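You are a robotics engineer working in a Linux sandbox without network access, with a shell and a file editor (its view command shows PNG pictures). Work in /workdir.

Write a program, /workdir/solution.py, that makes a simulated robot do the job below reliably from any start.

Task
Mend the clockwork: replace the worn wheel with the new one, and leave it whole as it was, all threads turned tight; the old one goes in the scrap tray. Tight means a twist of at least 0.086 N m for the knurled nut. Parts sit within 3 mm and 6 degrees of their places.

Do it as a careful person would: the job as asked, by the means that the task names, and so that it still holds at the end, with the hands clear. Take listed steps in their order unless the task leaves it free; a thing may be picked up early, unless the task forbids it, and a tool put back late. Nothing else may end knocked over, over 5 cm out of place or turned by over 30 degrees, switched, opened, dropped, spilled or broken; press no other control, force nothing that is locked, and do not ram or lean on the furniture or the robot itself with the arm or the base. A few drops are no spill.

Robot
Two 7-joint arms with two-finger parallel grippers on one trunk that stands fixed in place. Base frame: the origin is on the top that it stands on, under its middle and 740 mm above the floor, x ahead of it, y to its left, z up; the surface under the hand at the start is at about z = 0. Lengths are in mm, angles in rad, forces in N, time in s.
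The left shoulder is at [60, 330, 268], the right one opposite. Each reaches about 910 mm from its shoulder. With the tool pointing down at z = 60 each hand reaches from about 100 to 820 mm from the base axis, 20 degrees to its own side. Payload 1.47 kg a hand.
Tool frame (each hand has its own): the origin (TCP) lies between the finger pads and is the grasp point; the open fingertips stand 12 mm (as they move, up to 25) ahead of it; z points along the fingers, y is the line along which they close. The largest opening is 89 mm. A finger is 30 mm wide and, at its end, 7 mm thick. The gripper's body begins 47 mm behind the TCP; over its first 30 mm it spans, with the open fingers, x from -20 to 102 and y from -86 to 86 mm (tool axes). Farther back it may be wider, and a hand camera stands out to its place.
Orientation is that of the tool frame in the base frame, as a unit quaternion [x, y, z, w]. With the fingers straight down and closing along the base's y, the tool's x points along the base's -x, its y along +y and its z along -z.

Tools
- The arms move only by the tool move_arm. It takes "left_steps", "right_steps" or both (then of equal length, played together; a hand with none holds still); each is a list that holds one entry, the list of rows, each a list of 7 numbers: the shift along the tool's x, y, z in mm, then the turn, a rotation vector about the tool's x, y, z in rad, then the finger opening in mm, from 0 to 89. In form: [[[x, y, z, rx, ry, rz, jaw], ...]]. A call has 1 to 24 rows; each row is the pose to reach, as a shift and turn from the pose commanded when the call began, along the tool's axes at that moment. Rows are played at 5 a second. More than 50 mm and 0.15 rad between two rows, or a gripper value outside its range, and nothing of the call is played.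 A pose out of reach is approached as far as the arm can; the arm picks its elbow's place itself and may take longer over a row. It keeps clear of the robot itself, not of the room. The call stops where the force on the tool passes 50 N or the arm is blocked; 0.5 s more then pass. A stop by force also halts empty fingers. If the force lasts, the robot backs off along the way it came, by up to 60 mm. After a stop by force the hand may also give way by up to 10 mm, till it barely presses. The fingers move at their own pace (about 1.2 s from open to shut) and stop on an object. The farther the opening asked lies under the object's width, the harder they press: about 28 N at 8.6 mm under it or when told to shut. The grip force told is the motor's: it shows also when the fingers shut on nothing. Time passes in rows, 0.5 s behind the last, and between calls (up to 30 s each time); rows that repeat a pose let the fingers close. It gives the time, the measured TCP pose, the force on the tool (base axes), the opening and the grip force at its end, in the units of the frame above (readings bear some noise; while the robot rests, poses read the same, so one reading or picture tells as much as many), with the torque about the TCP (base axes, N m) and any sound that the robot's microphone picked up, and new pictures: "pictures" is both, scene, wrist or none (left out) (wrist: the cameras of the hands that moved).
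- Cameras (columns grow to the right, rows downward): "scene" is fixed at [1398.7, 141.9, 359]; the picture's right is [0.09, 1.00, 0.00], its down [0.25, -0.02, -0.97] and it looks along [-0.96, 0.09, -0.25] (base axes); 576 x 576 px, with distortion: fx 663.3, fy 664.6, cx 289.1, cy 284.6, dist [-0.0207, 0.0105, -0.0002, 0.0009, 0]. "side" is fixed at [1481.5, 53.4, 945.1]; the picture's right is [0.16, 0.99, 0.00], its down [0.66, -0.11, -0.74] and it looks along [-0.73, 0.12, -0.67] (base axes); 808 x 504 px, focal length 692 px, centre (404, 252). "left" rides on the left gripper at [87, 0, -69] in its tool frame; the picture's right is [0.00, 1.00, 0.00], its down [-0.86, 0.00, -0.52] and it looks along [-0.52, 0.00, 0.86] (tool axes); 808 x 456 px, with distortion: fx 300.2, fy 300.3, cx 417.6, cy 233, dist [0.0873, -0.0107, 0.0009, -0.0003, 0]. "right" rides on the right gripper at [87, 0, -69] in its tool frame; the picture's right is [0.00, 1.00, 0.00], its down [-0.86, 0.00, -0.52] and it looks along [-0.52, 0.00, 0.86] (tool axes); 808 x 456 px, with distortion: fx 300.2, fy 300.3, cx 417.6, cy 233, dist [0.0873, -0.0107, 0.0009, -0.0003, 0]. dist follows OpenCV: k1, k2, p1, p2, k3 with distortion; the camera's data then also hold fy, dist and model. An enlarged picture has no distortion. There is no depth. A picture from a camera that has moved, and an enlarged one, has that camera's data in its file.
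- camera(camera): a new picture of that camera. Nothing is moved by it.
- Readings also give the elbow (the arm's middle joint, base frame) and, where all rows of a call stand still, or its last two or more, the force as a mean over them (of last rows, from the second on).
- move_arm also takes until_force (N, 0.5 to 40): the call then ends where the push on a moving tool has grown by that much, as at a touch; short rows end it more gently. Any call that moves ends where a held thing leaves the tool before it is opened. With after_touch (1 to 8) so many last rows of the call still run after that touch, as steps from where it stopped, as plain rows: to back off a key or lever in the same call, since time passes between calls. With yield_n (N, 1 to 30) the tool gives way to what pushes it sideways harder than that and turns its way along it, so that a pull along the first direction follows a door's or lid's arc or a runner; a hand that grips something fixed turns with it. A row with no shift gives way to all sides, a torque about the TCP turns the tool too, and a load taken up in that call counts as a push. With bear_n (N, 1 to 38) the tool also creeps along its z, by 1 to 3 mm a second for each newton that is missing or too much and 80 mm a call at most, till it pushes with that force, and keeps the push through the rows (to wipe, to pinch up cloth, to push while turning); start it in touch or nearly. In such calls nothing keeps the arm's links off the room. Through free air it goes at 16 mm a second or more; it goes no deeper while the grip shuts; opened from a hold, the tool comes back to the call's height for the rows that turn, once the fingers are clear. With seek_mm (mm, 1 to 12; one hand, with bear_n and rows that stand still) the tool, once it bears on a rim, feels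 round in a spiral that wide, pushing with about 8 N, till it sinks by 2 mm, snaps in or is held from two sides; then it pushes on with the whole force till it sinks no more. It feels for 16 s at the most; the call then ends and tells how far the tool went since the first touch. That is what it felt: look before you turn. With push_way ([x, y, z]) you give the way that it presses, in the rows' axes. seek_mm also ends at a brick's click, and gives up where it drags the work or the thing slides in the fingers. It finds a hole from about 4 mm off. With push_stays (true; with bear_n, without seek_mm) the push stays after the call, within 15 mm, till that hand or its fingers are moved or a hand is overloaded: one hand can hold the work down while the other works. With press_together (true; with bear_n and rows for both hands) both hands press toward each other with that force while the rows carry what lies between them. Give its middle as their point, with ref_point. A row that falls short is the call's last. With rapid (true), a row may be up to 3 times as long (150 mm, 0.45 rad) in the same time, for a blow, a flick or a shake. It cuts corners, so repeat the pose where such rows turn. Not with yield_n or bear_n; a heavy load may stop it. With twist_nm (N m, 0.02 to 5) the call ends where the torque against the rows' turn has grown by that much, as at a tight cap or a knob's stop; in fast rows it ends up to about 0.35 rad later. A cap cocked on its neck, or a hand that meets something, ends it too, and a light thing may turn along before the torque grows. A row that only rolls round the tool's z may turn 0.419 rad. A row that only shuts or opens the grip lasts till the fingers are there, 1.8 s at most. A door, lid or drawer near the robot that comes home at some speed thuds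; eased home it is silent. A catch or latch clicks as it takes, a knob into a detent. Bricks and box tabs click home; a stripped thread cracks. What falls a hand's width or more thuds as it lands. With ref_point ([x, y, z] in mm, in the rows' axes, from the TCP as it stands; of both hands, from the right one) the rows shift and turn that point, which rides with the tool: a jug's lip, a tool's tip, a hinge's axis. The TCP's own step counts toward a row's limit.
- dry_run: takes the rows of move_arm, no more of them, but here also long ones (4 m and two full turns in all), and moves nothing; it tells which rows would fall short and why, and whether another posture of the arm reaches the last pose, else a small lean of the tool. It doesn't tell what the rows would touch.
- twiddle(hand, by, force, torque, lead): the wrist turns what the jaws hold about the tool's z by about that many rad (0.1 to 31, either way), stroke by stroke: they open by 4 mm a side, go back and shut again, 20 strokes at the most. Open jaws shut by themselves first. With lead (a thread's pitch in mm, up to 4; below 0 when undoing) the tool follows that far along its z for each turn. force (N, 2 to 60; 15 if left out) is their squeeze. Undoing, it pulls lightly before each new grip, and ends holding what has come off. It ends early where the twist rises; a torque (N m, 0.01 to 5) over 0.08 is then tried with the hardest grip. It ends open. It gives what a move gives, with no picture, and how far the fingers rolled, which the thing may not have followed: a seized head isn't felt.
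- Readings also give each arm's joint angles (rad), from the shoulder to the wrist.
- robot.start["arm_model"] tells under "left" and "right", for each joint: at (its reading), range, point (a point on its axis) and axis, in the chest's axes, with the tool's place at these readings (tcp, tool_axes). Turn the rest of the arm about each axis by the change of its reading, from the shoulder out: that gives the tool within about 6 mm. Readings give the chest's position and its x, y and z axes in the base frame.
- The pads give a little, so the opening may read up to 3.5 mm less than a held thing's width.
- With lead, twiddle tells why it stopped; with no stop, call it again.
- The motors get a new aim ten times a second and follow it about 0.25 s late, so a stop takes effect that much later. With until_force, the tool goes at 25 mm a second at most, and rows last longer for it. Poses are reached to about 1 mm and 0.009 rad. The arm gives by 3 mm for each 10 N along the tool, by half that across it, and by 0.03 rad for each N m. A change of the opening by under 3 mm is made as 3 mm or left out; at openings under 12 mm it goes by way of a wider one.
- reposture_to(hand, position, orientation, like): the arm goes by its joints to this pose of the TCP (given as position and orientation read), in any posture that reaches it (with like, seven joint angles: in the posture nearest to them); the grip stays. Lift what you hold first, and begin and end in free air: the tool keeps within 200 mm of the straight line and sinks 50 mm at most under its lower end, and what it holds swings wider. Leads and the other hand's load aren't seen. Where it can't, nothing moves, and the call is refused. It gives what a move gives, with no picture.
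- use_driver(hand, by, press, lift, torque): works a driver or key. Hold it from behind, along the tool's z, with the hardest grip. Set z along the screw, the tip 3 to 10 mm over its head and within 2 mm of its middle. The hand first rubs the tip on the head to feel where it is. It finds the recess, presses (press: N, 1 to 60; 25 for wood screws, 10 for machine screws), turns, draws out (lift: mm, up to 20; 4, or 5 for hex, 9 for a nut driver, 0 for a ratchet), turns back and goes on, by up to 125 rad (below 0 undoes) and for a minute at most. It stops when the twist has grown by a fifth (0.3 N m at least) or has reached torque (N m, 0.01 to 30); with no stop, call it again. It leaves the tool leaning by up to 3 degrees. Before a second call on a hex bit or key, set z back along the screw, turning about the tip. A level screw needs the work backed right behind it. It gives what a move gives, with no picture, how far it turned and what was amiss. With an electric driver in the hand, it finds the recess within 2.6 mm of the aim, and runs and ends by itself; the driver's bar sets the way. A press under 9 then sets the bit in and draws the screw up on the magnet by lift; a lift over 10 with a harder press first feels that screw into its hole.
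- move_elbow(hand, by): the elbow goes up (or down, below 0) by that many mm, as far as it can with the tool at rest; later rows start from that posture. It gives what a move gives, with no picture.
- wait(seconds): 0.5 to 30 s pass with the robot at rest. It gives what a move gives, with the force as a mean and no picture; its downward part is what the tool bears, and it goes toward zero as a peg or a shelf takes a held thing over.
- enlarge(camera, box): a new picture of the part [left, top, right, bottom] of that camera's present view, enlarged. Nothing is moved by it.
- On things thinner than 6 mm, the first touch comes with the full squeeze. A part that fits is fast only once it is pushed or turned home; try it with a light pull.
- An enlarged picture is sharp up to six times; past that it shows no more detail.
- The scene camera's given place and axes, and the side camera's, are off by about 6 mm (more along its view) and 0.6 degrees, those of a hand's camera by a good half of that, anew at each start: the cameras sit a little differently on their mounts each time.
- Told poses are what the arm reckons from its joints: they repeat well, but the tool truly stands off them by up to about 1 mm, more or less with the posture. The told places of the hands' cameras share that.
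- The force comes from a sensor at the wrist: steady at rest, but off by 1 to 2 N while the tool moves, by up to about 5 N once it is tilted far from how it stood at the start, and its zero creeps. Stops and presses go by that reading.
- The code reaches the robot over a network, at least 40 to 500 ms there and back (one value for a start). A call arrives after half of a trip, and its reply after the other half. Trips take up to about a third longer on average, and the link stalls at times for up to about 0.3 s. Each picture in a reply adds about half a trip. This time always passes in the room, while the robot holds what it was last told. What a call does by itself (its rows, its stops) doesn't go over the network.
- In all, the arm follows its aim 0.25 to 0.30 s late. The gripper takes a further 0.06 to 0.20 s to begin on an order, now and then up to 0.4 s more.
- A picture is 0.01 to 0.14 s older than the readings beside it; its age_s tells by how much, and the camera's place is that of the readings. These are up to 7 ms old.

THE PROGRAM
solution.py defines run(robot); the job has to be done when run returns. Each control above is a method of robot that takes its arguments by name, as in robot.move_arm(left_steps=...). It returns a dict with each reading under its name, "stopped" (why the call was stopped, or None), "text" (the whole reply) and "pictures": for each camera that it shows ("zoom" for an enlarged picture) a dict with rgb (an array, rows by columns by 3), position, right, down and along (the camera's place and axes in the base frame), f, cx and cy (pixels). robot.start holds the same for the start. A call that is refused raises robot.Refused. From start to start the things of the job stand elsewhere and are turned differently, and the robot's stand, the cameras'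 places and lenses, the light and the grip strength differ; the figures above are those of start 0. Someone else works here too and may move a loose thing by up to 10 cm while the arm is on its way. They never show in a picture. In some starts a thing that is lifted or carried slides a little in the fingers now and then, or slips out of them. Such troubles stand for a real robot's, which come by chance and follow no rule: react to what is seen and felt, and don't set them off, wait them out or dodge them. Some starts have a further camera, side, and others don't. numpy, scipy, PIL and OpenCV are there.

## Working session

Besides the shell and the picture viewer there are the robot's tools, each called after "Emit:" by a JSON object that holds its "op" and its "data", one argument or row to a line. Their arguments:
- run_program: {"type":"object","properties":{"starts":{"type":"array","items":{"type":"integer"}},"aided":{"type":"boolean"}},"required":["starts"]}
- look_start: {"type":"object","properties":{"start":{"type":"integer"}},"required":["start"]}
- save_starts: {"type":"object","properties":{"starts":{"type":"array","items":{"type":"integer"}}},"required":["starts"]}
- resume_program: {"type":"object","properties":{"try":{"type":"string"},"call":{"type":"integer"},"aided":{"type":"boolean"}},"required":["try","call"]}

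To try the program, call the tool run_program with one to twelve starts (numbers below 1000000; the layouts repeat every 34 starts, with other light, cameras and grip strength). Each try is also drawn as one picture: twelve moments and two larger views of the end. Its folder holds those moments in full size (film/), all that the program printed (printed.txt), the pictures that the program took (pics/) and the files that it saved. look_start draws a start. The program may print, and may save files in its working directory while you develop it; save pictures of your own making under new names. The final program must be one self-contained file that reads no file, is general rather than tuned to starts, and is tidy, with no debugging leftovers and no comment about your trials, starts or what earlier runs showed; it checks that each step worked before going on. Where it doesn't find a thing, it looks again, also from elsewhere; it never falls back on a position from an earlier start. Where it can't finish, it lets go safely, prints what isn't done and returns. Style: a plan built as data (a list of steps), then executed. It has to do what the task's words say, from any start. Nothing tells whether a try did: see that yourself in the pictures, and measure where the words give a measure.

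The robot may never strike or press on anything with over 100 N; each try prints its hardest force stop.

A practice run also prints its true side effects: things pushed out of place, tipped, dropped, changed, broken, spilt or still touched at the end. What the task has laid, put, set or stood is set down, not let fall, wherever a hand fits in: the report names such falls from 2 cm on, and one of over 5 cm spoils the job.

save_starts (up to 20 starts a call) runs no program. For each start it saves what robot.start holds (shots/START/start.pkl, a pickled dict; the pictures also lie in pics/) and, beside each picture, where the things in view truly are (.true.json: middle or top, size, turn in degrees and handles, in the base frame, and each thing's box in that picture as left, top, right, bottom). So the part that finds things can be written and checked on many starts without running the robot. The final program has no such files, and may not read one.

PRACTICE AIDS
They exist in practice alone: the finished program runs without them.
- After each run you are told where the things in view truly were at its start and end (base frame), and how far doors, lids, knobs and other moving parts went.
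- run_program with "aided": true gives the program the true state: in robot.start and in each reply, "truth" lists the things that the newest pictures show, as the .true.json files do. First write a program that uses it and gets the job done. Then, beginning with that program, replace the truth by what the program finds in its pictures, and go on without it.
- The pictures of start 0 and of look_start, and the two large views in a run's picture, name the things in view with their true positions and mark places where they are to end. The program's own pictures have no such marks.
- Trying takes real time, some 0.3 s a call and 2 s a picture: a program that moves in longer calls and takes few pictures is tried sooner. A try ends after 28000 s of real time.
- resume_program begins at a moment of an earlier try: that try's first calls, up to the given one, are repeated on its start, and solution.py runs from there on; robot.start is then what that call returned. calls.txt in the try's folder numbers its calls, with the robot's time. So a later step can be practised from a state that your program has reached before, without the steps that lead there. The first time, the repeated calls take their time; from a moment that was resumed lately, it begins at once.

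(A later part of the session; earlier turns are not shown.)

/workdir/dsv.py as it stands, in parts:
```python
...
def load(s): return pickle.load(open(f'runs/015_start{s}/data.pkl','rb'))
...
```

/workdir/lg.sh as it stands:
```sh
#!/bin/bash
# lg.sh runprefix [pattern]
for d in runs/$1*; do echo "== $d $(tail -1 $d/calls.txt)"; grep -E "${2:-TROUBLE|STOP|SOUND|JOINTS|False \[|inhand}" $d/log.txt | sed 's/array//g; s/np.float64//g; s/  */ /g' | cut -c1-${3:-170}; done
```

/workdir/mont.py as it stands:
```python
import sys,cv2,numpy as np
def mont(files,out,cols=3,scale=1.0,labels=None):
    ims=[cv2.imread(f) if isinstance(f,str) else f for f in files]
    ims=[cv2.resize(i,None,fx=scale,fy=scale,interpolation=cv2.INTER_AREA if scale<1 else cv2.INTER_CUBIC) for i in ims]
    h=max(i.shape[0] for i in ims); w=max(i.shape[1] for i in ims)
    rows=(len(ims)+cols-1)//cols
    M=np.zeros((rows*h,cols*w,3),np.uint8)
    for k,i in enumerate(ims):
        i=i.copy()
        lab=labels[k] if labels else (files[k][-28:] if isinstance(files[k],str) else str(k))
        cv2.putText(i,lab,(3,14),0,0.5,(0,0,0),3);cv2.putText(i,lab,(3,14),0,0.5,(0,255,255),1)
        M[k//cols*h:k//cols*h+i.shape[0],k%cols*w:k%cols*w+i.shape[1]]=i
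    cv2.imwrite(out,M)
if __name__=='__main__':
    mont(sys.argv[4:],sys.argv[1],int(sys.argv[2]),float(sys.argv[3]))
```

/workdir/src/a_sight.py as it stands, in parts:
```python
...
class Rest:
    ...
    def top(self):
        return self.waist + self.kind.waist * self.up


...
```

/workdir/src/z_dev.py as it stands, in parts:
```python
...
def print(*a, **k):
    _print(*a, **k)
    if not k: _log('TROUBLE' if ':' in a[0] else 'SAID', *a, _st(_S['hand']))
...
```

```bash
cd /workdir && cp -r src src_v4 && ./lg.sh 030 "" 220; python3 x/stats.py 030
```

```text
== runs/030_start221 416 902.2 s move_arm
 256 538.6 TROUBLE refit the bridge: the fingers met something on their way to the bridge p [292.9 69.6 35.8] e [ 0.42 -0.36 0. ] F [-1.1 0.3 1.8] Tz 0.0 w 29.9
 264 554.8 pinpoint bridge False [292.32 70.1 11. ]
 264 554.8 TROUBLE refit the bridge: the bridge does not stand where it stood p [292.2 70.2 125.7] e [-0.1 0.08 -0.24] F [-0.1 -0.5 0.4] Tz -0.01 w 29.9
== runs/030_start222 461 1019.6 s move_arm
 224 495.0 TROUBLE refit the escape wheel: the fingers missed the escape wheel p [494.4 133. 74.4] e [ 0.03 -0.29 -0.1 ] F [ 0.3 -0.1 -0.3] Tz -0.01 w 2.1
 231 509.0 pinpoint escape wheel False [494.46 133.34 60. ]
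 231 509.0 TROUBLE refit the escape wheel: the escape wheel does not stand where it stood p [494.5 133.6 174.4] e [ 0.03 0.21 -0.48] F [ 0.2 0. -0.4] Tz 0.0 w 23.1
 251 547.4 JOINTS [-0.288, 1.103, 0.951, 1.824, 0.328, 0.974, -2.122]
 258 568.2 JOINTS [1.836, 0.48, -1.018, 1.901, 0.48, 1.025, 1.4]
 272 594.5 JOINTS [0.325, 0.86, 0.187, 1.58, 0.96, 1.384, -2.421]
 275 602.4 JOINTS [0.281, 0.904, 0.175, 1.513, 0.92, 1.433, -2.421]
 359 749.2 JOINTS [0.461, 0.867, -0.264, 1.292, 0.237, 1.014, 0.941]
== runs/030_start223 430 913.2 s move_arm
 200 442.7 TROUBLE fit the new wheel: the new wheel has slid between the fingers p [584.6 296.5 151.6] e [-0.52 0.31 -0.32] F [ 0. -0.4 -0.8] Tz 0.0 w 12.7
 317 627.6 TROUBLE screw the far nut tight: the far nut has slid between the fingers p [633.2 344.5 137.4] e [ 0.11 -0.04 -0.08] F [-0.2 -0.2 -0.9] Tz -0.01 w 23.7
== runs/030_start224 386 786.1 s move_arm
== runs/030_start225 429 1006.3 s move_arm
 354 818.0 pinpoint near nut False [563.05 156.69 28. ]
 354 818.0 TROUBLE screw the near nut tight: the near nut does not stand where it stood p [564. 156.9 83.3] e [ 0.51 -0.28 0.24] F [0.8 0. 0. ] Tz 0.0 w 34.6
== runs/030_start226 526 1048.8 s move_arm
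 188 392.2 pinpoint new wheel False [360.24 111.67 53. ]
 188 392.2 TROUBLE fit the new wheel: the new wheel does not stand where it stood p [366.6 110.3 107.8] e [-0.32 0.08 -0.16] F [-0.1 0.1 0.5] Tz -0.01 w 23.0
 215 440.1 JOINTS [0.148, 0.18, 0.93, 2.169, -0.19, 0.873, -1.185]
 226 452.1 STOP stopped in row 11 (left hand): the arm was blocked (upper arm on something outside); the commanded pose is now the measured one
 226 454.9 TROUBLE fit the new wheel: the left hand did not get where it was sent (stopped in row 11 (left hand): the arm was blocked (upper arm on something outside); the commanded pose is now the measured one) p [ 269.
 238 485.1 pinpoint new wheel False [565.64 159.54 53. ]
 238 485.1 TROUBLE fit the new wheel: the new wheel does not stand where it stood p [566.2 159.6 168.2] e [0.45 0.05 0.16] F [-0.1 -0.1 0.2] Tz 0.0 w 23.0
 261 530.0 JOINTS [-0.175, 0.88, 0.932, 2.178, 0.74, 0.745, -2.384]
 269 550.0 JOINTS [0.19, 0.271, 0.988, 2.108, -0.286, 0.901, -1.045]
 280 562.0 STOP stopped in row 11 (left hand): the arm was blocked (upper arm on something outside); the commanded pose is now the measured one
 280 564.8 TROUBLE fit the new wheel: the left hand did not get where it was sent (stopped in row 11 (left hand): the arm was blocked (upper arm on something outside); the commanded pose is now the measured one) p [300.6
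 291 595.2 pinpoint new wheel False [663.9 441.24 41. ]
 291 595.2 TROUBLE fit the new wheel: the new wheel does not stand where it stood p [665. 440.8 156.1] e [ 0.88 -0.35 0.08] F [-0.1 -0.1 0.2] Tz 0.01 w 23.0
 310 632.6 JOINTS [0.162, 0.44, 0.911, 2.211, -0.531, 0.721, -0.92]
== runs/030_start227 400 907.8 s move_arm
== runs/030_start228 406 795.2 s move_arm
 292 531.7 TROUBLE screw the far nut tight: the far nut has slid between the fingers p [598. 377.3 137.7] e [-0.11 -0.41 0.16] F [-0.4 0. -0.3] Tz 0.03 w 23.2
== runs/030_start229 409 896.2 s move_arm
== runs/030_start230 411 807.9 s move_arm
 186 393.4 JOINTS [-0.239, -0.086, 1.009, 2.313, 0.096, 0.88, 1.494]
 188 394.8 JOINTS [-0.208, 0.152, 0.99, 2.358, -0.192, 0.712, 1.71]
 189 394.8 pinpoint new wheel False [363.2 29.3 41. ]
 189 394.8 TROUBLE fit the new wheel: the new wheel does not stand where it stood p [366.1 26.2 96.1] e [ 0.33 -0.02 0.08] F [ 0.4 -0.1 -0.4] Tz 0.02 w 23.0
 190 396.4 JOINTS [-0.244, 0.019, 1.026, 2.33, -0.019, 0.803, 1.583]
 197 409.1 JOINTS [-0.234, -0.073, 1.011, 2.327, 0.079, 0.855, -0.058]
 199 414.2 JOINTS [-0.412, -0.173, 1.148, 2.299, 0.194, 0.925, 1.401]
 201 415.6 JOINTS [-0.424, 0.159, 1.199, 2.347, -0.222, 0.749, 1.719]
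 203 419.7 JOINTS [-0.476, 0.089, 0.902, 1.653, -0.07, 1.431, -0.347]
 207 427.0 JOINTS [-0.515, -0.173, 1.255, 2.279, 0.202, 0.927, 1.403]
 209 428.5 JOINTS [-0.48, 0.183, 1.257, 2.347, -0.257, 0.754, 1.751]
 211 429.7 JOINTS [-0.431, 0.222, 1.203, 2.354, -0.312, 0.733, 1.791]
 215 435.0 JOINTS [-0.354, 0.269, 1.119, 2.361, -0.384, 0.698, 1.841]
 217 441.7 JOINTS [-1.009, -0.131, 1.159, 2.325, 0.154, 0.874, 0.838]
 218 442.8 JOINTS [-1.012, -0.12, 1.164, 2.327, 0.143, 0.867, 0.846]
 231 458.9 JOINTS [-1.101, -0.002, 1.267, 2.358, 0.0, 0.784, 0.956]
 232 460.0 JOINTS [-1.1, -0.166, 1.253, 2.334, 0.204, 0.871, 0.808]
 234 461.3 JOINTS [-1.178, -0.044, 1.339, 2.349, 0.056, 0.805, 0.911]
 236 465.3 JOINTS [-0.798, 0.173, 1.288, 1.651, -0.168, 1.44, -0.271]
 238 470.2 JOINTS [-1.182, -0.209, 1.323, 2.33, 0.271, 0.887, 0.75]
 240 472.6 JOINTS [-2.025, -0.552, 2.103, 1.754, 0.52, 1.141, 0.709]
 243 475.2 JOINTS [-2.323, -0.482, 2.51, 1.845, 0.349, 0.929, 0.819]
 245 476.5 JOINTS [-2.327, -0.503, 2.513, 1.848, 0.367, 0.908, 0.808]
 249 481.6 JOINTS [-2.339, -0.525, 2.532, 1.861, 0.384, 0.874, 0.798]
 250 484.6 JOINTS [-2.194, 0.002, 2.304, 2.246, 0.0, 0.895, 0.901]
 251 485.7 JOINTS [-2.194, -0.003, 2.302, 2.25, 0.003, 0.89, 0.899]
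 263 501.1 JOINTS [-2.213, -0.063, 2.316, 2.283, 0.065, 0.815, 0.85]
 264 502.5 JOINTS [-2.147, 0.079, 2.328, 2.34, -0.077, 0.855, 1.023]
 266 504.2 JOINTS [-2.157, -0.044, 2.262, 2.271, 0.047, 0.843, 0.866]
 267 505.2 JOINTS [-2.155, -0.051, 2.262, 2.276, 0.054, 0.834, 0.86]
 269 509.2 JOINTS [-2.094, -0.077, 2.447, 1.651, 0.047, 1.431, -0.433]
 271 514.0 JOINTS [-2.18, 0.068, 2.358, 2.337, -0.063, 0.855, 1.009]
 273 518.2 JOINTS [-2.742, -0.714, 2.403, 1.464, 0.503, 1.157, -1.203]
 275 520.5 JOINTS [-2.943, -0.642, 2.707, 1.501, 0.295, 1.065, -1.086]
 277 521.9 JOINTS [-2.82, -0.777, 2.548, 1.536, 0.494, 0.981, -1.201]
 279 523.2 JOINTS [-2.801, -0.799, 2.522, 1.536, 0.527, 0.977, -1.21]
 283 528.3 JOINTS [-2.724, -0.878, 2.41, 1.527, 0.661, 0.995, -1.278]
 285 535.6 JOINTS [-1.264, -0.476, 1.41, 2.358, 0.59, 0.956, 0.546]
 287 537.9 JOINTS [-1.033, -0.19, 1.227, 2.388, 0.248, 0.836, 0.806]
 296 548.5 JOINTS [-1.042, -0.216, 1.23, 2.379, 0.271, 0.857, 0.796]
 297 549.9 JOINTS [-1.098, -0.161, 1.251, 2.334, 0.199, 0.871, 0.805]
 299 551.6 JOINTS [-1.033, -0.218, 1.222, 2.374, 0.269, 0.864, 0.789]
 301 555.6 JOINTS [-0.747, 0.168, 1.236, 1.642, -0.161, 1.449, -0.279]
 303 560.4 JOINTS [-1.045, -0.148, 1.201, 2.339, 0.185, 0.866, 0.82]
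 305 562.7 JOINTS [-0.935, 0.468, 0.993, 1.925, -0.463, 1.0, 1.058]
 356 681.0 JOINTS [-0.552, 0.098, 0.986, 1.653, -0.082, 1.431, -0.337]
 360 688.3 JOINTS [-0.394, 0.323, 0.972, 2.053, -0.333, 0.93, 1.546]
== runs/030_start231 425 908.4 s move_arm
 196 435.6 STOP stopped in row 6 (left hand): the held thing left the tool; the commanded pose is now the measured one
 196 437.6 TROUBLE fit the new wheel: it slipped out of the fingers p [487.4 67.3 131.6] e [0. 0. 0.] F [-0.3 0.2 -0.1] Tz 0.03 w 2.7
== runs/030_start232 445 843.9 s move_arm
 168 350.3 STOP stopped in row 5 (left hand): the held thing left the tool; the commanded pose is now the measured one
 168 351.8 TROUBLE put the worn wheel in the scrap tray: it slipped out of the fingers p [479.7 331.7 114. ] e [0. 0. 0.] F [-0.5 -0.4 -0.1] Tz 0.0 w 2.3
 207 414.1 pinpoint new wheel False [401.14 65.67 41. ]
 207 414.1 TROUBLE fit the new wheel: the new wheel does not stand where it stood p [403.5 63.2 96.3] e [ 0.02 -0.24 0.24] F [-0.5 0. 0. ] Tz -0.01 w 23.2
 332 583.9 TROUBLE screw the far nut tight: the far nut has slid between the fingers p [527.5 379.1 137.6] e [-0.1 -0.06 0.08] F [-0.1 0.1 -0.4] Tz -0.01 w 23.5
('nut z',) 24 min 122.70 med 123.50 max 124.20 sd 0.36 [123.5, 123.3, 123.5, 123.4, 123.5, 123.7, 123.1, 123.6, 123.3, 123.6, 123.4, 123.7, 123.6, 122.8, 123.4, 123.6, 122.7, 123.6, 122.7, 123.6, 124.2, 123.1, 123.0, 123.9]
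('ring', 'hold', 'escape') 24 min 0.73 med 0.76 max 0.79 sd 0.01 [0.73 0.74 0.74 0.75]
('ring', 'hold', 'new') 14 min 0.70 med 0.76 max 0.81 sd 0.02 [0.7  0.73 0.73 0.75]
('ring', 'hold', 'nut') 75 min 0.89 med 0.94 max 0.96 sd 0.02 [0.89 0.89 0.9  0.9 ]
('ring', 'hold', 'worn') 13 min 0.41 med 0.44 max 0.46 sd 0.02 [0.41 0.41 0.42 0.42]
('ring', 'onpin', 'escape') 25 min 0.23 med 0.61 max 0.64 sd 0.08 [0.23 0.57 0.58 0.59]
('ring', 'onpin', 'new') 18 min 0.21 med 0.51 max 0.57 sd 0.15 [0.21 0.21 0.21 0.22]
('ring', 'onpin', 'nut') 49 min 0.59 med 0.88 max 0.91 sd 0.04 [0.59 0.85 0.86 0.87]
('ring', 'onpin', 'worn') 14 min 0.41 med 0.43 max 0.47 sd 0.02 [0.41 0.42 0.42 0.43]
('ring', 'pinpoint', 'escape') 29 min 0.09 med 0.63 max 0.73 sd 0.11 [0.09 0.58 0.58 0.59]
('ring', 'pinpoint', 'new') 44 min 0.07 med 0.69 max 0.74 sd 0.13 [0.07 0.33 0.37 0.39]
('ring', 'pinpoint', 'nut') 58 min 0.04 med 0.92 max 0.94 sd 0.11 [0.04 0.89 0.89 0.89]
('ring', 'shift', 'escape') 12 min 0.71 med 0.73 max 0.75 sd 0.01 [0.71 0.72 0.72 0.72]
('ring', 'shift', 'new') 16 min 0.60 med 0.77 max 0.80 sd 0.06 [0.6  0.6  0.75 0.76]
('ring', 'shift', 'nut') 31 min 0.88 med 0.91 max 0.94 sd 0.01 [0.88 0.88 0.89 0.89]
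('shiftx', 'bridge') 14 min -1.06 med -0.21 max 0.63 sd 0.42 [-1.06 -0.52 -0.5  -0.49]
('shiftx', 'escape') 12 min -0.63 med -0.07 max 0.51 sd 0.33 [-0.63 -0.56 -0.49 -0.27]
('shiftx', 'new') 16 min -0.37 med 0.20 max 5.46 sd 1.77 [-0.37 -0.12 -0.1  -0.08]
('shiftx', 'nut') 31 min -0.85 med 0.03 max 3.70 sd 0.85 [-0.85 -0.61 -0.54 -0.53]
('shifty', 'bridge') 14 min -0.75 med 0.02 max 0.72 sd 0.35 [-0.75 -0.3  -0.27 -0.26]
('shifty', 'escape') 12 min -0.36 med 0.03 max 0.24 sd 0.18 [-0.36 -0.2  -0.16 -0.15]
('shifty', 'new') 16 min -0.52 med 0.00 max 0.32 sd 0.20 [-0.52 -0.22 -0.22 -0.17]
('shifty', 'nut') 31 min -0.45 med 0.09 max 0.36 sd 0.22 [-0.45 -0.43 -0.33 -0.29]
('tries', 'bridge') 12 min 1.00 med 1.00 max 3.00 sd 0.55 [1, 1, 1, 1, 1, 1, 1, 1, 3, 1, 1, 1]
('tries', 'escape') 12 min 1.00 med 1.00 max 1.00 sd 0.00 [1, 1, 1, 1, 1, 1, 1, 1, 1, 1, 1, 1]
('tries', 'new') 12 min 1.00 med 1.00 max 2.00 sd 0.37 [1, 1, 1, 1, 2, 1, 2, 1, 1, 1, 1, 1]
('tries', 'nut') 24 min 1.00 med 1.00 max 2.00 sd 0.33 [1, 1, 1, 1, 1, 1, 1, 1, 1, 2, 1, 1, 1, 2, 1, 1, 1, 1, 1, 1, 1, 2, 1, 1]
('twist',) 33 min -0.04 med 0.12 max 0.19 sd 0.04 [0.12, 0.19, 0.09, 0.05, 0.1, 0.13, 0.13, 0.12, 0.12, 0.18, 0.1, 0.08, 0.1, 0.11, 0.12, 0.14, 0.15, 0.1, 0.07, 0.12, 0.13, 0.15, -0.04, 0.13, 0.13, 0.12, 0.15, 0.11, 0.06, 0.08, 0.12, 0.17, 0.15]
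```

View /workdir/runs/030_start226/film.png

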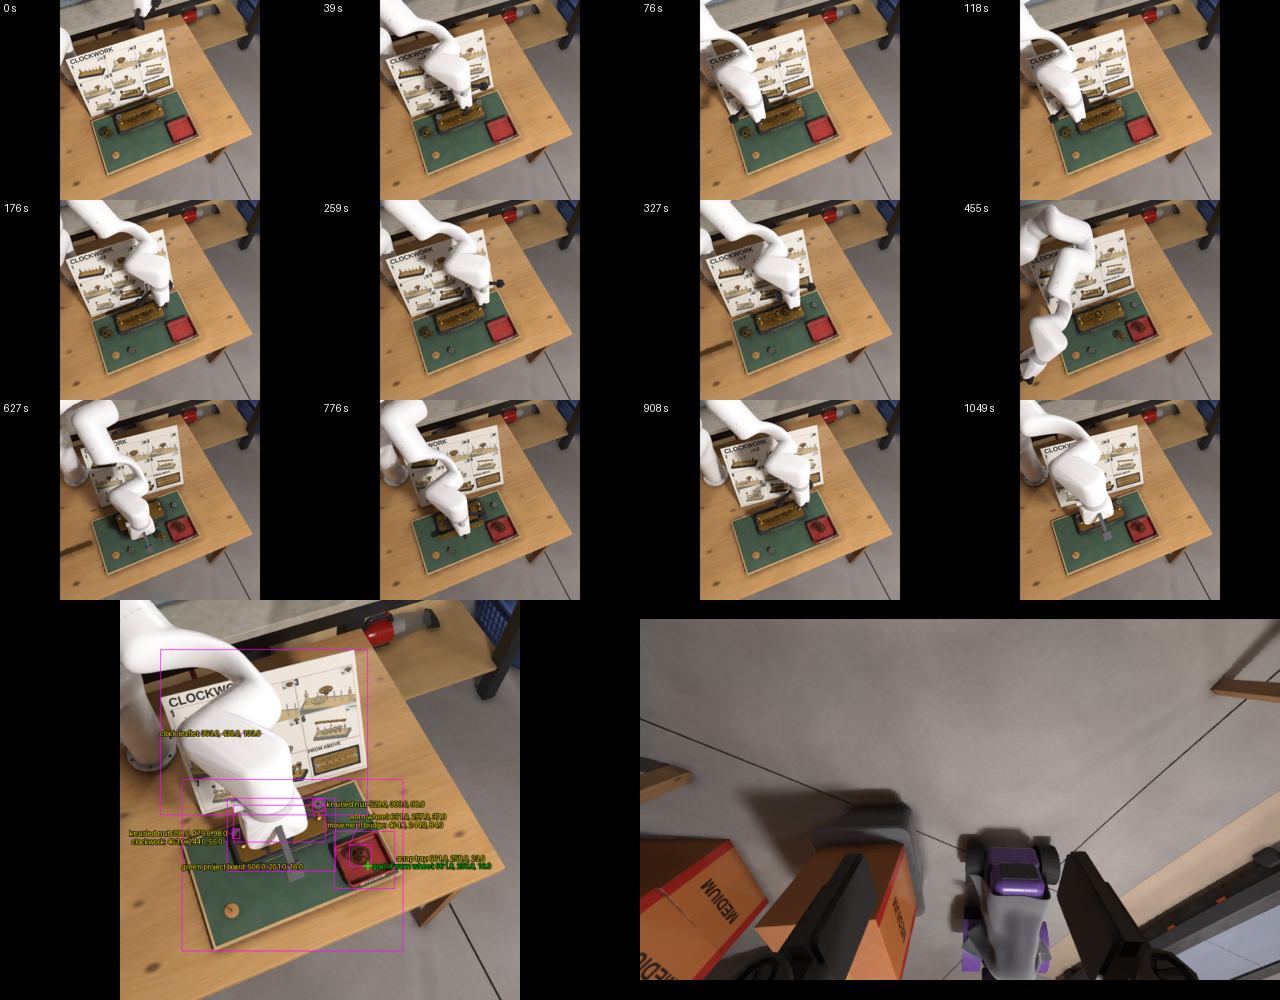

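```bash
cd /workdir && sed -n '/STEP fit the new/,/STEP refit the esc/p' runs/030_start226/log.txt | grep -v "rings\|sight \|strays\|nudge\|feel" | cut -c1-260 | head -80; ls runs/030_start226/film; grep -n "226\b" runs/030_start226/calls.txt | head -3 | cut -c1-400
```

```text
 179  379.5 STEP fit the new wheel
 183  387.0  clock [462.25 243.87] 44.98
 183  387.0   handiest 0 of 8 [-165.61  -21.39   67.5 ]
 188  392.2  pinpoint new wheel False [360.24 111.67  53.  ]
 188  392.2 TROUBLE fit the new wheel: the new wheel does not stand where it stood p [366.6 110.3 107.8] e [-0.32  0.08 -0.16] F [-0.1  0.1  0.5] Tz -0.01 w 23.0
 191  396.1  clock [462.09 244.1 ] 44.96
 193  397.3  onpin new wheel None
 195  401.4   places new wheel [array([-160.22,    8.59])]
 197  406.3   rest (array([-162.06,   -3.34,   27.2 ]), 81, -55)
 197  406.3   handiest 1 of 2 [-162.06   -3.34   44.2 ]
 200  409.8   rest (array([-163.16,  -11.1 ,   27.18]), 89, -55)
 203  413.6   rest (array([-164.13,  -18.94,   27.26]), 84, -57)
 205  416.2   jaw 34 p [359.8 114.7  44. ] e [ 0.47 -0.03 -0.26] F [-0.3  0.   0.5] Tz -0.01 w 44.8 gf 27.5
 206  417.6  WAIST [-8.05  0.32 28.41] [-0.55 -0.    0.83] 44.8
 206  417.6   handiest 0 of 55 [-350.86 -108.68   31.99]
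 206  417.6   way new wheel -164,-19,69 -190,-31,75 -217,-44,76 -244,-57,76 -270,-70,73 -297,-83,44 -324,-95,18 -350,-108,20 -350,-108,20
 209  427.8  lower new wheel [-350. -109.    0.] p [291.2 -80.8  31.8] e [ 0.59 -0.19 -0.  ] F [0.1 0.  0.6] Tz 0.0 w 44.8
 210  429.2   jaw 66 p [291.2 -80.8  31.8] e [ 0.59 -0.19 -0.  ] F [-0.1  0.   0.4] Tz -0.01 w 65.3 gf 0.1
 211  430.7  RAISED [0.496, 0.304, 0.567, 2.224, -0.258, 0.675, 2.026]
 213  432.3   rest (array([-346.92, -108.88,   15.18]), -181, -55)
 213  432.3   handiest 0 of 2 [-346.92 -108.88   32.18]
 215  440.1   JOINTS [0.148, 0.18, 0.93, 2.169, -0.19, 0.873, -1.185]
 217  441.3   rest (array([-347.63, -108.93,   15.22]), -180, -56)
 220  444.9   rest (array([-347.76, -108.97,   15.15]), -181, -55)
 222  447.5   jaw 34 p [293.  -78.6  32.4] e [0.01 0.13 0.25] F [0.1 0.2 0.7] Tz -0.01 w 44.8 gf 27.9
 223  449.0  WAIST [ 8.25 -0.01 28.64] [0.58 0.   0.81] 44.8
 223  449.0   handiest 37 of 55 [-384.19 -114.95   28.94]
 223  449.0   way new wheel -347,-109,14 -373,-111,14 -399,-114,20 -399,-114,20
 225  452.1   ELBOW [0.419, 0.468, 0.75, 2.133, -0.489, 0.716, -0.864] [0.559, 0.417, 0.604, 2.14, -0.374, 0.686, -0.942] [ 0.2 -0.2  0.5] 
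 225  452.1   way new wheel -399,-114,19 -396,-114,14 -393,-114,14 -390,-114,14 -387,-114,14 -384,-114,34 -384,-114,34
 226  452.1 STOP stopped in row 11 (left hand): the arm was blocked (upper arm on something outside); the commanded pose is now the measured one
 226  454.9 TROUBLE fit the new wheel: the left hand did not get where it was sent (stopped in row 11 (left hand): the arm was blocked (upper arm on something outside); the commanded pose is now the measured one) p [ 269.6 -111.5   48.4] e [0. 0. 0.] F [-0.1 -
 226  454.9   handiest 0 of 111 [   5.15 -133.05   44.4 ]
 226  454.9   way new wheel -387,-115,14 -362,-116,14 -338,-117,19 -313,-118,14 -289,-119,14 -264,-121,35 -240,-122,68 -215,-123,75 -191,-124,76 -166,-125,76 -142,-126,76 -117,-127,76 -93,-128,68 -68,-129,41 -43,-130,39 -19,-131,26 5,-133,69 5,-133,69
 230  469.3  lower new wheel [   4. -133.   12.] p [559.8 153.7  44.2] e [0.11 0.15 0.  ] F [-0.3 -0.2  0.5] Tz 0.0 w 44.8
 231  470.3   jaw 55 p [559.8 153.8  44.2] e [0.11 0.25 0.  ] F [ 0.  -0.3  0.3] Tz 0.0 w 55.0 gf 0.0
 236  482.2  clock [462.33 243.89] 44.94
 236  482.2   handiest 0 of 8 [  13.55 -132.68   67.5 ]
 238  485.1  pinpoint new wheel False [565.64 159.54  53.  ]
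 238  485.1 TROUBLE fit the new wheel: the new wheel does not stand where it stood p [566.2 159.6 168.2] e [0.45 0.05 0.16] F [-0.1 -0.1  0.2] Tz 0.0 w 23.0
 240  487.4  clock [462.56 243.68] 44.98
 242  488.7  onpin new wheel None
 244  492.8   places new wheel [array([   5.69, -132.57])]
 246  500.4   ELBOW [-0.415, 0.408, 0.845, 1.897, -0.361, 1.0, -1.77] [-0.283, 0.358, 0.688, 1.902, -0.272, 0.979, -1.829] [-0.1  0.2  0.1] 
 247  500.4   rest (array([   4.41, -132.56,   27.09]), 0, -53)
 247  500.4   handiest 0 of 2 [   4.41 -132.56   44.09]
 251  509.5   rest (array([   5.46, -132.55,   27.74]), -1, -51)
 254  513.1   rest (array([   6.05, -132.3 ,   27.3 ]), 1, -52)
 256  515.7   jaw 34 p [560.2 154.   44.9] e [-0.16 -0.38  0.6 ] F [0.3 0.  0.5] Tz -0.01 w 44.8 gf 27.7
 257  517.2  WAIST [ 8.87 -0.09 28.69] [0.61 0.   0.79] 44.8
 257  517.2   handiest 38 of 57 [-383.76 -108.9    28.74]
 257  517.2   way new wheel 6,-132,70 -22,-130,26 -51,-128,42 -80,-127,51 -109,-125,76 -138,-123,76 -167,-122,76 -196,-120,76 -225,-118,71 -254,-117,68 -283,-115,18 -312,-113,14 -341,-112,14 -370,-110,14 -399,-108,20 -399,-108,20
 260  526.6   ELBOW [0.353, 0.483, 0.822, 2.143, -0.539, 0.731, -0.82] [0.798, 0.354, 0.36, 2.166, -0.206, 0.654, -1.051] [0.3 0.2 0.1] 
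 260  526.6   way new wheel -398,-108,20 -395,-108,14 -392,-108,14 -389,-108,14 -386,-108,14 -383,-108,20 -383,-108,20
 261  530.0   JOINTS [-0.175, 0.88, 0.932, 2.178, 0.74, 0.745, -2.384]
 262  531.4   ELBOW [-0.175, 0.88, 0.932, 2.178, 0.74, 0.745, -2.384] [0.29, 0.63, 0.436, 2.129, 1.133, 1.051, -2.606] [-1.5 -0.7  0.2] 
 263  535.5  lower new wheel [-398. -109.    0.] p [ 268.2 -105.1   30.8] e [-0.02 -0.49  0.  ] F [ 0.4 -0.8  0.2] Tz -0.11 w 44.8
 264  537.1   jaw 66 p [ 268.2 -105.1   30.7] e [-0.02 -0.49 -0.1 ] F [ 0.3 -0.7 -0.2] Tz -0.1 w 65.3 gf 0.0
 265  538.5  RAISED [0.244, 0.644, 0.403, 2.108, 1.073, 1.096, -2.608]
 268  545.3   rest (array([-388.53, -110.07,   21.22]), -182, 34)
 268  545.3   handiest 0 of 2 [-388.53 -110.07   38.22]
 269  550.0   JOINTS [0.19, 0.271, 0.988, 2.108, -0.286, 0.901, -1.045]
 271  551.2   rest (array([-388.77, -109.61,   22.21]), -180, 37)
 274  554.9   rest (array([-388.29, -109.63,   21.13]), -182, 33)
 276  557.5   jaw 34 p [ 265.1 -108.7   38. ] e [-0.29 -0.37 -0.13] F [ 0.4 -0.1  0.7] Tz -0.01 w 44.8 gf 27.7
 277  559.0  WAIST [11.19  0.11  9.18] [ 0.84  0.   -0.55] 44.8
 277  559.0   handiest 0 of 57 [-336.18 -109.09   36.69]
 277  559.0   way new wheel -388,-109,14 -364,-109,14 -352,-109,20
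 279  562.0   ELBOW [0.236, 0.414, 0.833, 2.211, -0.476, 0.698, -0.958] [0.372, 0.363, 0.693, 2.218, -0.372, 0.672, -1.033] [ 0.1 -0.1 -0.1] 
 279  562.0   way new wheel -352,-109,20 -348,-109,14 -344,-109,14 -340,-109,14 -336,-109,26 -336,-109,26
 280  562.0 STOP stopped in row 11 (left hand): the arm was blocked (upper arm on something outside); the commanded pose is now the measured one
 280  564.8 TROUBLE fit the new wheel: the left hand did not get where it was sent (stopped in row 11 (left hand): the arm was blocked (upper arm on something outside); the commanded pose is now the measured one) p [300.6 -72.2  57. ] e [0. 0. 0.] F [ 0.1 -0.4
 280  564.8   handiest 8 of 112 [270.32  -0.91  37.95]
 280  564.8   way new wheel -337,-108,18 -307,-108,27 -278,-107,22 -248,-106,35 -218,-105,63 -188,-104,76 -158,-103,76 -128,-102,76 -98,-102,63 -68,-101,62 -39,-100,76 -9,-99,76 20,-98,76 50,-97,76 80,-96,63 110,-95,60 140,-95,48 167,-87,48 190,-68,48 213,-49,
 283  580.3  lower new wheel [268.  -1.   0.] p [655.9 433.4  37.9] e [ 1.23 -0.71  0.  ] F [0.  0.  0.7] Tz -0.01 w 44.8
 284  581.3   jaw 55 p [655.9 433.4  37.9] e [ 1.23 -0.71  0.  ] F [ 0.  -0.1  0.4] Tz 0.01 w 55.0 gf 0.1
 289  591.7  clock [462.43 243.78] 44.95
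 289  591.7   handiest 0 of 8 [282.08  -2.58  55.5 ]
 291  595.2  pinpoint new wheel False [663.9  441.24  41.  ]
 291  595.2 TROUBLE fit the new wheel: the new wheel does not stand where it stood p [665.  440.8 156.1] e [ 0.88 -0.35  0.08] F [-0.1 -0.1  0.2] Tz 0.01 w 23.0
00_0s.png
01_39s.png
02_76s.png
03_118s.png
04_176s.png
05_259s.png
06_327s.png
07_455s.png
08_627s.png
09_776s.png
10_908s.png
11_1049s.png
97:97 226.5 s move_arm
226:226 454.9 s move_arm
```

```bash
cd /workdir && ls runs/030_start226 | head -30; ls runs/030_start226/pics | head -5; ls runs | wc -l; grep -il "leaflet" -r runs/030_start226 | head; python3 mont.py v/a.png 2 1 runs/030_start226/film/06_327s.png runs/030_start226/film/07_455s.png runs/030_start226/film/08_627s.png runs/030_start226/film/00_0s.png
```

```text
calls.txt
film
film.png
log.txt
pics
printed.txt
solution.py
state_1.pkl
state_10.pkl
state_11.pkl
state_12.pkl
state_13.pkl
state_14.pkl
state_2.pkl
state_3.pkl
state_4.pkl
state_5.pkl
state_6.pkl
state_7.pkl
state_8.pkl
state_9.pkl
000_left.json
000_left.png
000_right.json
000_right.png
000_scene.json
71
runs/030_start226/solution.py
```

View /workdir/v/a.png

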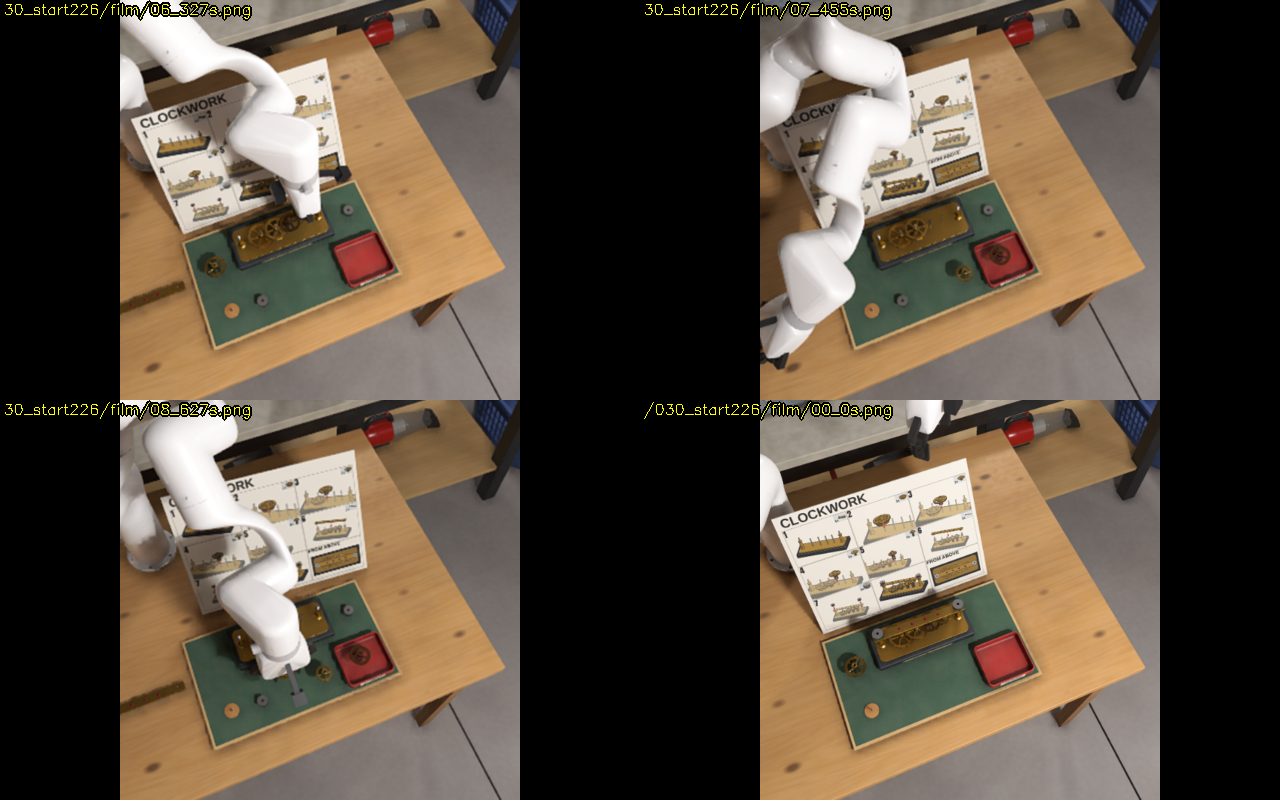

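```bash
cd /workdir && ls shots | wc -l; ls shots/0 shots/0/pics; python3 - <<'E'
import json,glob,pickle,numpy as np
np.set_printoptions(precision=2,suppress=True,linewidth=200)
f=glob.glob('shots/22/pics/*side*.true.json') or glob.glob('shots/22/pics/*scene*.true.json')
d=json.load(open(f[0]))
print(json.dumps(d)[:2500])
s=pickle.load(open('shots/22/start.pkl','rb'))
for k,v in s['arm_model']['left'].items(): print(k,np.array(v))
E
```

```text
34
shots/0:
pics
start.pkl

shots/0/pics:
000_left.json
000_left.png
000_left.true.json
000_right.json
000_right.png
000_right.true.json
000_scene.json
000_scene.png
000_scene.true.json
000_side.json
000_side.png
000_side.true.json
{"time_s": 0.0, "things": [{"name": "barrel wheel", "centre": [431.0, 212.0, 50.0], "size": [57.0, 57.0, 27.0], "yaw": 45.0, "tilt": 0, "foot_top_z": [36.0, 63.0], "box": [460, 239, 487, 267]}, {"name": "six spoke wheel", "centre": [457.0, 238.0, 53.0], "size": [51.0, 51.0, 34.0], "yaw": 45.0, "tilt": 0, "foot_top_z": [36.0, 70.0], "box": [473, 252, 497, 276]}, {"name": "escape wheel", "centre": [501.0, 282.0, 60.0], "size": [37.0, 37.0, 48.0], "yaw": 45.0, "tilt": 0, "foot_top_z": [36.0, 84.0], "box": [499, 277, 518, 301]}, {"name": "new wheel", "centre": [368.0, 110.0, 33.0], "size": [45.0, 45.0, 41.0], "yaw": 173.0, "tilt": 0, "foot_top_z": [12.0, 53.0], "box": [417, 209, 444, 233]}, {"name": "movement bridge", "centre": [463.0, 244.0, 85.0], "size": [208.0, 20.0, 11.0], "yaw": 45.0, "tilt": 0, "foot_top_z": [79.0, 90.0], "box": [456, 215, 537, 303]}, {"name": "knurled nut", "centre": [398.0, 179.0, 98.0], "size": [24.0, 24.0, 16.0], "yaw": 45.0, "tilt": 0, "foot_top_z": [90.0, 106.0], "box": [458, 206, 473, 221]}, {"name": "knurled nut", "centre": [528.0, 309.0, 98.0], "size": [24.0, 24.0, 16.0],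 "yaw": 45.0, "tilt": 0, "foot_top_z": [90.0, 106.0], "box": [519, 280, 536, 297]}, {"name": "worn wheel", "centre": [480.0, 261.0, 57.0], "size": [45.0, 45.0, 41.0], "yaw": 45.0, "tilt": 0, "foot_top_z": [36.0, 77.0], "box": [486, 264, 508, 289]}, {"name": "scrap tray", "top": [661.0, 258.0, 16.0], "size": [100.0, 90.0], "yaw": 45.0}, {"name": "clock leaflet", "centre": [330.0, 376.0, 133.0], "size": [420.0, 193.0, 265.0], "yaw": 45.0, "tilt": 0, "foot_top_z": [0.0, 265.0], "box": [471, 58, 750, 361]}, {"name": "clockwork", "centre": [463.0, 244.0, 55.0], "size": [230.0, 100.0, 85.0], "yaw": 45.0, "tilt": 0, "foot_top_z": [12.0, 97.0], "box": [432, 225, 555, 344]}]}
at [-0.34 -0.39 -0.17  2.14 -0.06  1.39  2.66]
range [[-3.05  3.05]
 [-2.02  2.06]
 [-3.05  3.05]
 [-0.05  3.16]
 [-3.05  3.05]
 [-1.66  3.11]
 [-3.05  3.05]]
point [[ 60.  330.    0. ]
 [ 60.  330.    0. ]
 [-44.  293.2 271.5]
 [ -1.7 317.5 291. ]
 [306.4 485.3 304.7]
 [306.4 485.3 304.7]
 [373.6 520.6 207.7]]
axis [[ 0.    0.   -1.  ]
 [-0.33  0.94  0.  ]
 [ 0.35  0.13 -0.93]
 [-0.48  0.88 -0.06]
 [-0.87 -0.46  0.18]
 [-0.47  0.88 -0.  ]
 [ 0.    0.    1.  ]]
slides [False False False False False False False]
tcp [373.6 520.4  57.9]
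tool_axes [[-1. -0.  0.]
 [-0.  1. -0.]
 [-0. -0. -1.]]
```

```bash
cd /workdir && python3 - <<'E'
import json,glob,pickle,numpy as np
np.set_printoptions(precision=0,suppress=True,linewidth=200)
for n in range(34):
    T={}
    for f in glob.glob(f'shots/{n}/pics/*.true.json'):
        for t in json.load(open(f))['things']: T[t['name']]=t
    s=pickle.load(open(f'shots/{n}/start.pkl','rb'))
    m=s['arm_model']['left']; sh=np.array(s['chest position'])+np.array(m['point'][0])@np.array(s['chest axes'])
    L=T.get('clock leaflet'); C=T['clockwork']
    if not L: print(n,'none'); continue
    a=np.radians(L['yaw']); u=np.array([np.cos(a),np.sin(a)]); v=np.array([-u[1],u[0]])
    c=np.array(L['centre'][:2]); top=np.array([c+s_*u+37.5*v for s_ in np.linspace(-210,210,43)])
    d=np.linalg.norm(top-sh[:2],axis=1); k=d.argmin()
    print(n,'sh',sh,'clock',C['centre'][:2],'leaf',c,L['yaw'],L['size'],'corner',top[k],'dist %.0f'%d[k],'bearing %.0f'%np.degrees(np.arctan2(*(top[k]-sh[:2])[::-1])))
E
```

```text
0 sh [ 60. 330. 268.] clock [605.0, 244.0] leaf [479. 473.] 34.0 [420.0, 193.0, 265.0] corner [284. 387.] dist 231 bearing 14
1 sh [ 60. 330. 268.] clock [534.0, 244.0] leaf [349. 448.] 56.0 [420.0, 193.0, 265.0] corner [200. 295.] dist 145 bearing -14
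2 sh [ 60. 330. 268.] clock [569.0, 279.0] leaf [358. 401.] 39.0 [420.0, 193.0, 265.0] corner [171. 298.] dist 116 bearing -16
3 sh [ 60. 330. 268.] clock [463.0, 244.0] leaf [323. 499.] 29.0 [420.0, 193.0, 265.0] corner [121. 430.] dist 117 bearing 58
4 sh [ 60. 330. 268.] clock [534.0, 244.0] leaf [393. 441.] 38.0 [420.0, 193.0, 265.0] corner [204. 341.] dist 145 bearing 4
5 sh [ 60. 330. 268.] clock [569.0, 209.0] leaf [456. 466.] 46.0 [420.0, 193.0, 265.0] corner [283. 341.] dist 224 bearing 3
6 sh [ 60. 330. 268.] clock [534.0, 315.0] leaf [327. 489.] 44.0 [420.0, 193.0, 265.0] corner [150. 370.] dist 98 bearing 24
7 sh [ 60. 330. 268.] clock [428.0, 279.0] leaf [326. 507.] 37.0 [420.0, 193.0, 265.0] corner [136. 411.] dist 111 bearing 47
8 sh [ 60. 330. 268.] clock [534.0, 244.0] leaf [367. 439.] 51.0 [420.0, 193.0, 265.0] corner [206. 299.] dist 149 bearing -12
9 sh [ 60. 330. 268.] clock [463.0, 244.0] leaf [341. 474.] 50.0 [420.0, 193.0, 265.0] corner [177. 337.] dist 118 bearing 4
10 sh [ 60. 330. 268.] clock [534.0, 244.0] leaf [346. 438.] 41.0 [420.0, 193.0, 265.0] corner [163. 329.] dist 103 bearing -1
11 sh [ 60. 330. 268.] clock [605.0, 244.0] leaf [504. 468.] 32.0 [420.0, 193.0, 265.0] corner [306. 389.] dist 253 bearing 13Traceback (most recent call last):
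  File "<stdin>", line 7, in <module>
FileNotFoundError: [Errno 2] No such file or directory: 'shots/12/start.pkl'
```

```bash
cd /workdir && ls shots; cat > x/leaf.py <<'E'
import json,glob,pickle,numpy as np,os
np.set_printoptions(precision=0,suppress=True,linewidth=200)
for n in sorted(int(x) for x in os.listdir('shots')):
    T={}
    for f in glob.glob(f'shots/{n}/pics/*.true.json'):
        for t in json.load(open(f))['things']: T[t['name']]=t
    sh=np.array([60,330,268.])
    L=T.get('clock leaflet'); C=T['clockwork']
    if not L: print(n,'none'); continue
    a=np.radians(L['yaw']); u=np.array([np.cos(a),np.sin(a)]); v=np.array([-u[1],u[0]])
    c=np.array(L['centre'][:2]); top=np.array([c+s_*u+37.5*v for s_ in np.linspace(-210,210,43)])
    d=np.linalg.norm(top-sh[:2],axis=1); k=d.argmin()
    print(n,n%34,'clock',C['centre'][:2],'leaf',c,L['yaw'],'corner',top[k],'dist %.0f'%d[k],'bearing %.0f'%np.degrees(np.arctan2(*(top[k]-sh[:2])[::-1])))
E
python3 x/leaf.py
```

```text
0
1
10
11
13
14
15
16
17
18
19
2
20
21
22
23
24
25
26
27
28
29
3
30
31
32
33
4
46
5
6
7
8
9
0 0 clock [605.0, 244.0] leaf [479. 473.] 34.0 corner [284. 387.] dist 231 bearing 14
1 1 clock [534.0, 244.0] leaf [349. 448.] 56.0 corner [200. 295.] dist 145 bearing -14
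2 2 clock [569.0, 279.0] leaf [358. 401.] 39.0 corner [171. 298.] dist 116 bearing -16
3 3 clock [463.0, 244.0] leaf [323. 499.] 29.0 corner [121. 430.] dist 117 bearing 59
4 4 clock [534.0, 244.0] leaf [393. 441.] 38.0 corner [204. 341.] dist 145 bearing 4
5 5 clock [569.0, 209.0] leaf [456. 466.] 46.0 corner [283. 341.] dist 223 bearing 3
6 6 clock [534.0, 315.0] leaf [327. 489.] 44.0 corner [150. 370.] dist 98 bearing 24
7 7 clock [428.0, 279.0] leaf [326. 507.] 37.0 corner [136. 411.] dist 111 bearing 47
8 8 clock [534.0, 244.0] leaf [367. 439.] 51.0 corner [206. 299.] dist 149 bearing -12
9 9 clock [463.0, 244.0] leaf [341. 474.] 50.0 corner [177. 337.] dist 118 bearing 4
10 10 clock [534.0, 244.0] leaf [346. 438.] 41.0 corner [163. 329.] dist 103 bearing -1
11 11 clock [605.0, 244.0] leaf [504. 468.] 32.0 corner [306. 389.] dist 253 bearing 13
13 13 clock [569.0, 279.0] leaf [382. 456.] 58.0 corner [239. 298.] dist 182 bearing -10
14 14 clock [534.0, 315.0] leaf [438. 523.] 36.0 corner [246. 430.] dist 211 bearing 28
15 15 clock [534.0, 244.0] leaf [397. 466.] 28.0 corner [194. 401.] dist 151 bearing 28
16 16 clock [463.0, 244.0] leaf [358. 453.] 50.0 corner [194. 316.] dist 135 bearing -6
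17 17 clock [534.0, 315.0] leaf [355. 472.] 52.0 corner [196. 330.] dist 136 bearing -0
18 18 clock [605.0, 244.0] leaf [483. 485.] 58.0 corner [340. 327.] dist 280 bearing -1
19 19 clock [569.0, 279.0] leaf [447. 503.] 54.0 corner [293. 355.] dist 235 bearing 6
20 20 clock [534.0, 244.0] leaf [360. 467.] 58.0 corner [217. 309.] dist 158 bearing -8
21 21 clock [534.0, 315.0] leaf [381. 468.] 46.0 corner [208. 343.] dist 149 bearing 5
22 22 clock [463.0, 244.0] leaf [330. 376.] 45.0 corner [155. 254.] dist 122 bearing -39
23 23 clock [534.0, 244.0] leaf [308. 328.] 40.0 corner [138. 235.] dist 123 bearing -51
24 24 clock [534.0, 315.0] leaf [336. 496.] 36.0 corner [144. 403.] dist 111 bearing 41
25 25 clock [605.0, 244.0] leaf [386. 383.] 38.0 corner [197. 283.] dist 145 bearing -19
26 26 clock [463.0, 244.0] leaf [343. 498.] 26.0 corner [138. 440.] dist 134 bearing 55
27 27 clock [534.0, 244.0] leaf [370. 462.] 48.0 corner [202. 331.] dist 142 bearing 0
28 28 clock [463.0, 315.0] leaf [335. 576.] 39.0 corner [148. 473.] dist 168 bearing 58
29 29 clock [534.0, 315.0] leaf [343. 499.] 24.0 corner [136. 448.] dist 140 bearing 57
30 30 clock [605.0, 244.0] leaf [501. 468.] 42.0 corner [320. 355.] dist 261 bearing 6
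31 31 clock [534.0, 244.0] leaf [371. 441.] 41.0 corner [188. 332.] dist 128 bearing 1
32 32 clock [569.0, 279.0] leaf [404. 444.] 51.0 corner [243. 304.] dist 184 bearing -8
33 33 clock [534.0, 244.0] leaf [384. 431.] 35.0 corner [190. 341.] dist 131 bearing 5
46 12 clock [605.0, 244.0] leaf [512. 414.] 47.0 corner [341. 286.] dist 285 bearing -9
```

```bash
cd /workdir && python3 mont.py v/a.png 4 0.8 runs/030_start227/film/*.png; ls -d runs/*start22 runs/*start23; grep -n "STEP" runs/030_start227/log.txt | cut -c1-80
```

```text
runs/015_start22
1:   0    0.0 STEP find the clockwork
3:   4    6.9 STEP calibrate the hand camera
4:  16   29.8 STEP find the new wheel
7:  18   34.6 STEP unscrew the near nut
45:  69  169.9 STEP unscrew the far nut
83: 120  307.1 STEP lift off the bridge
101: 138  347.1 STEP lift off the escape wheel
123: 158  388.1 STEP put the worn wheel in the scrap tray
148: 181  432.8 STEP fit the new wheel
189: 219  493.0 STEP refit the escape wheel
223: 251  545.7 STEP refit the bridge
248: 281  600.4 STEP screw the far nut tight
290: 335  743.6 STEP screw the near nut tight
341: 399  903.1 STEP take the hand clearls: cannot access 'runs/*start23': No such file or directory
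```

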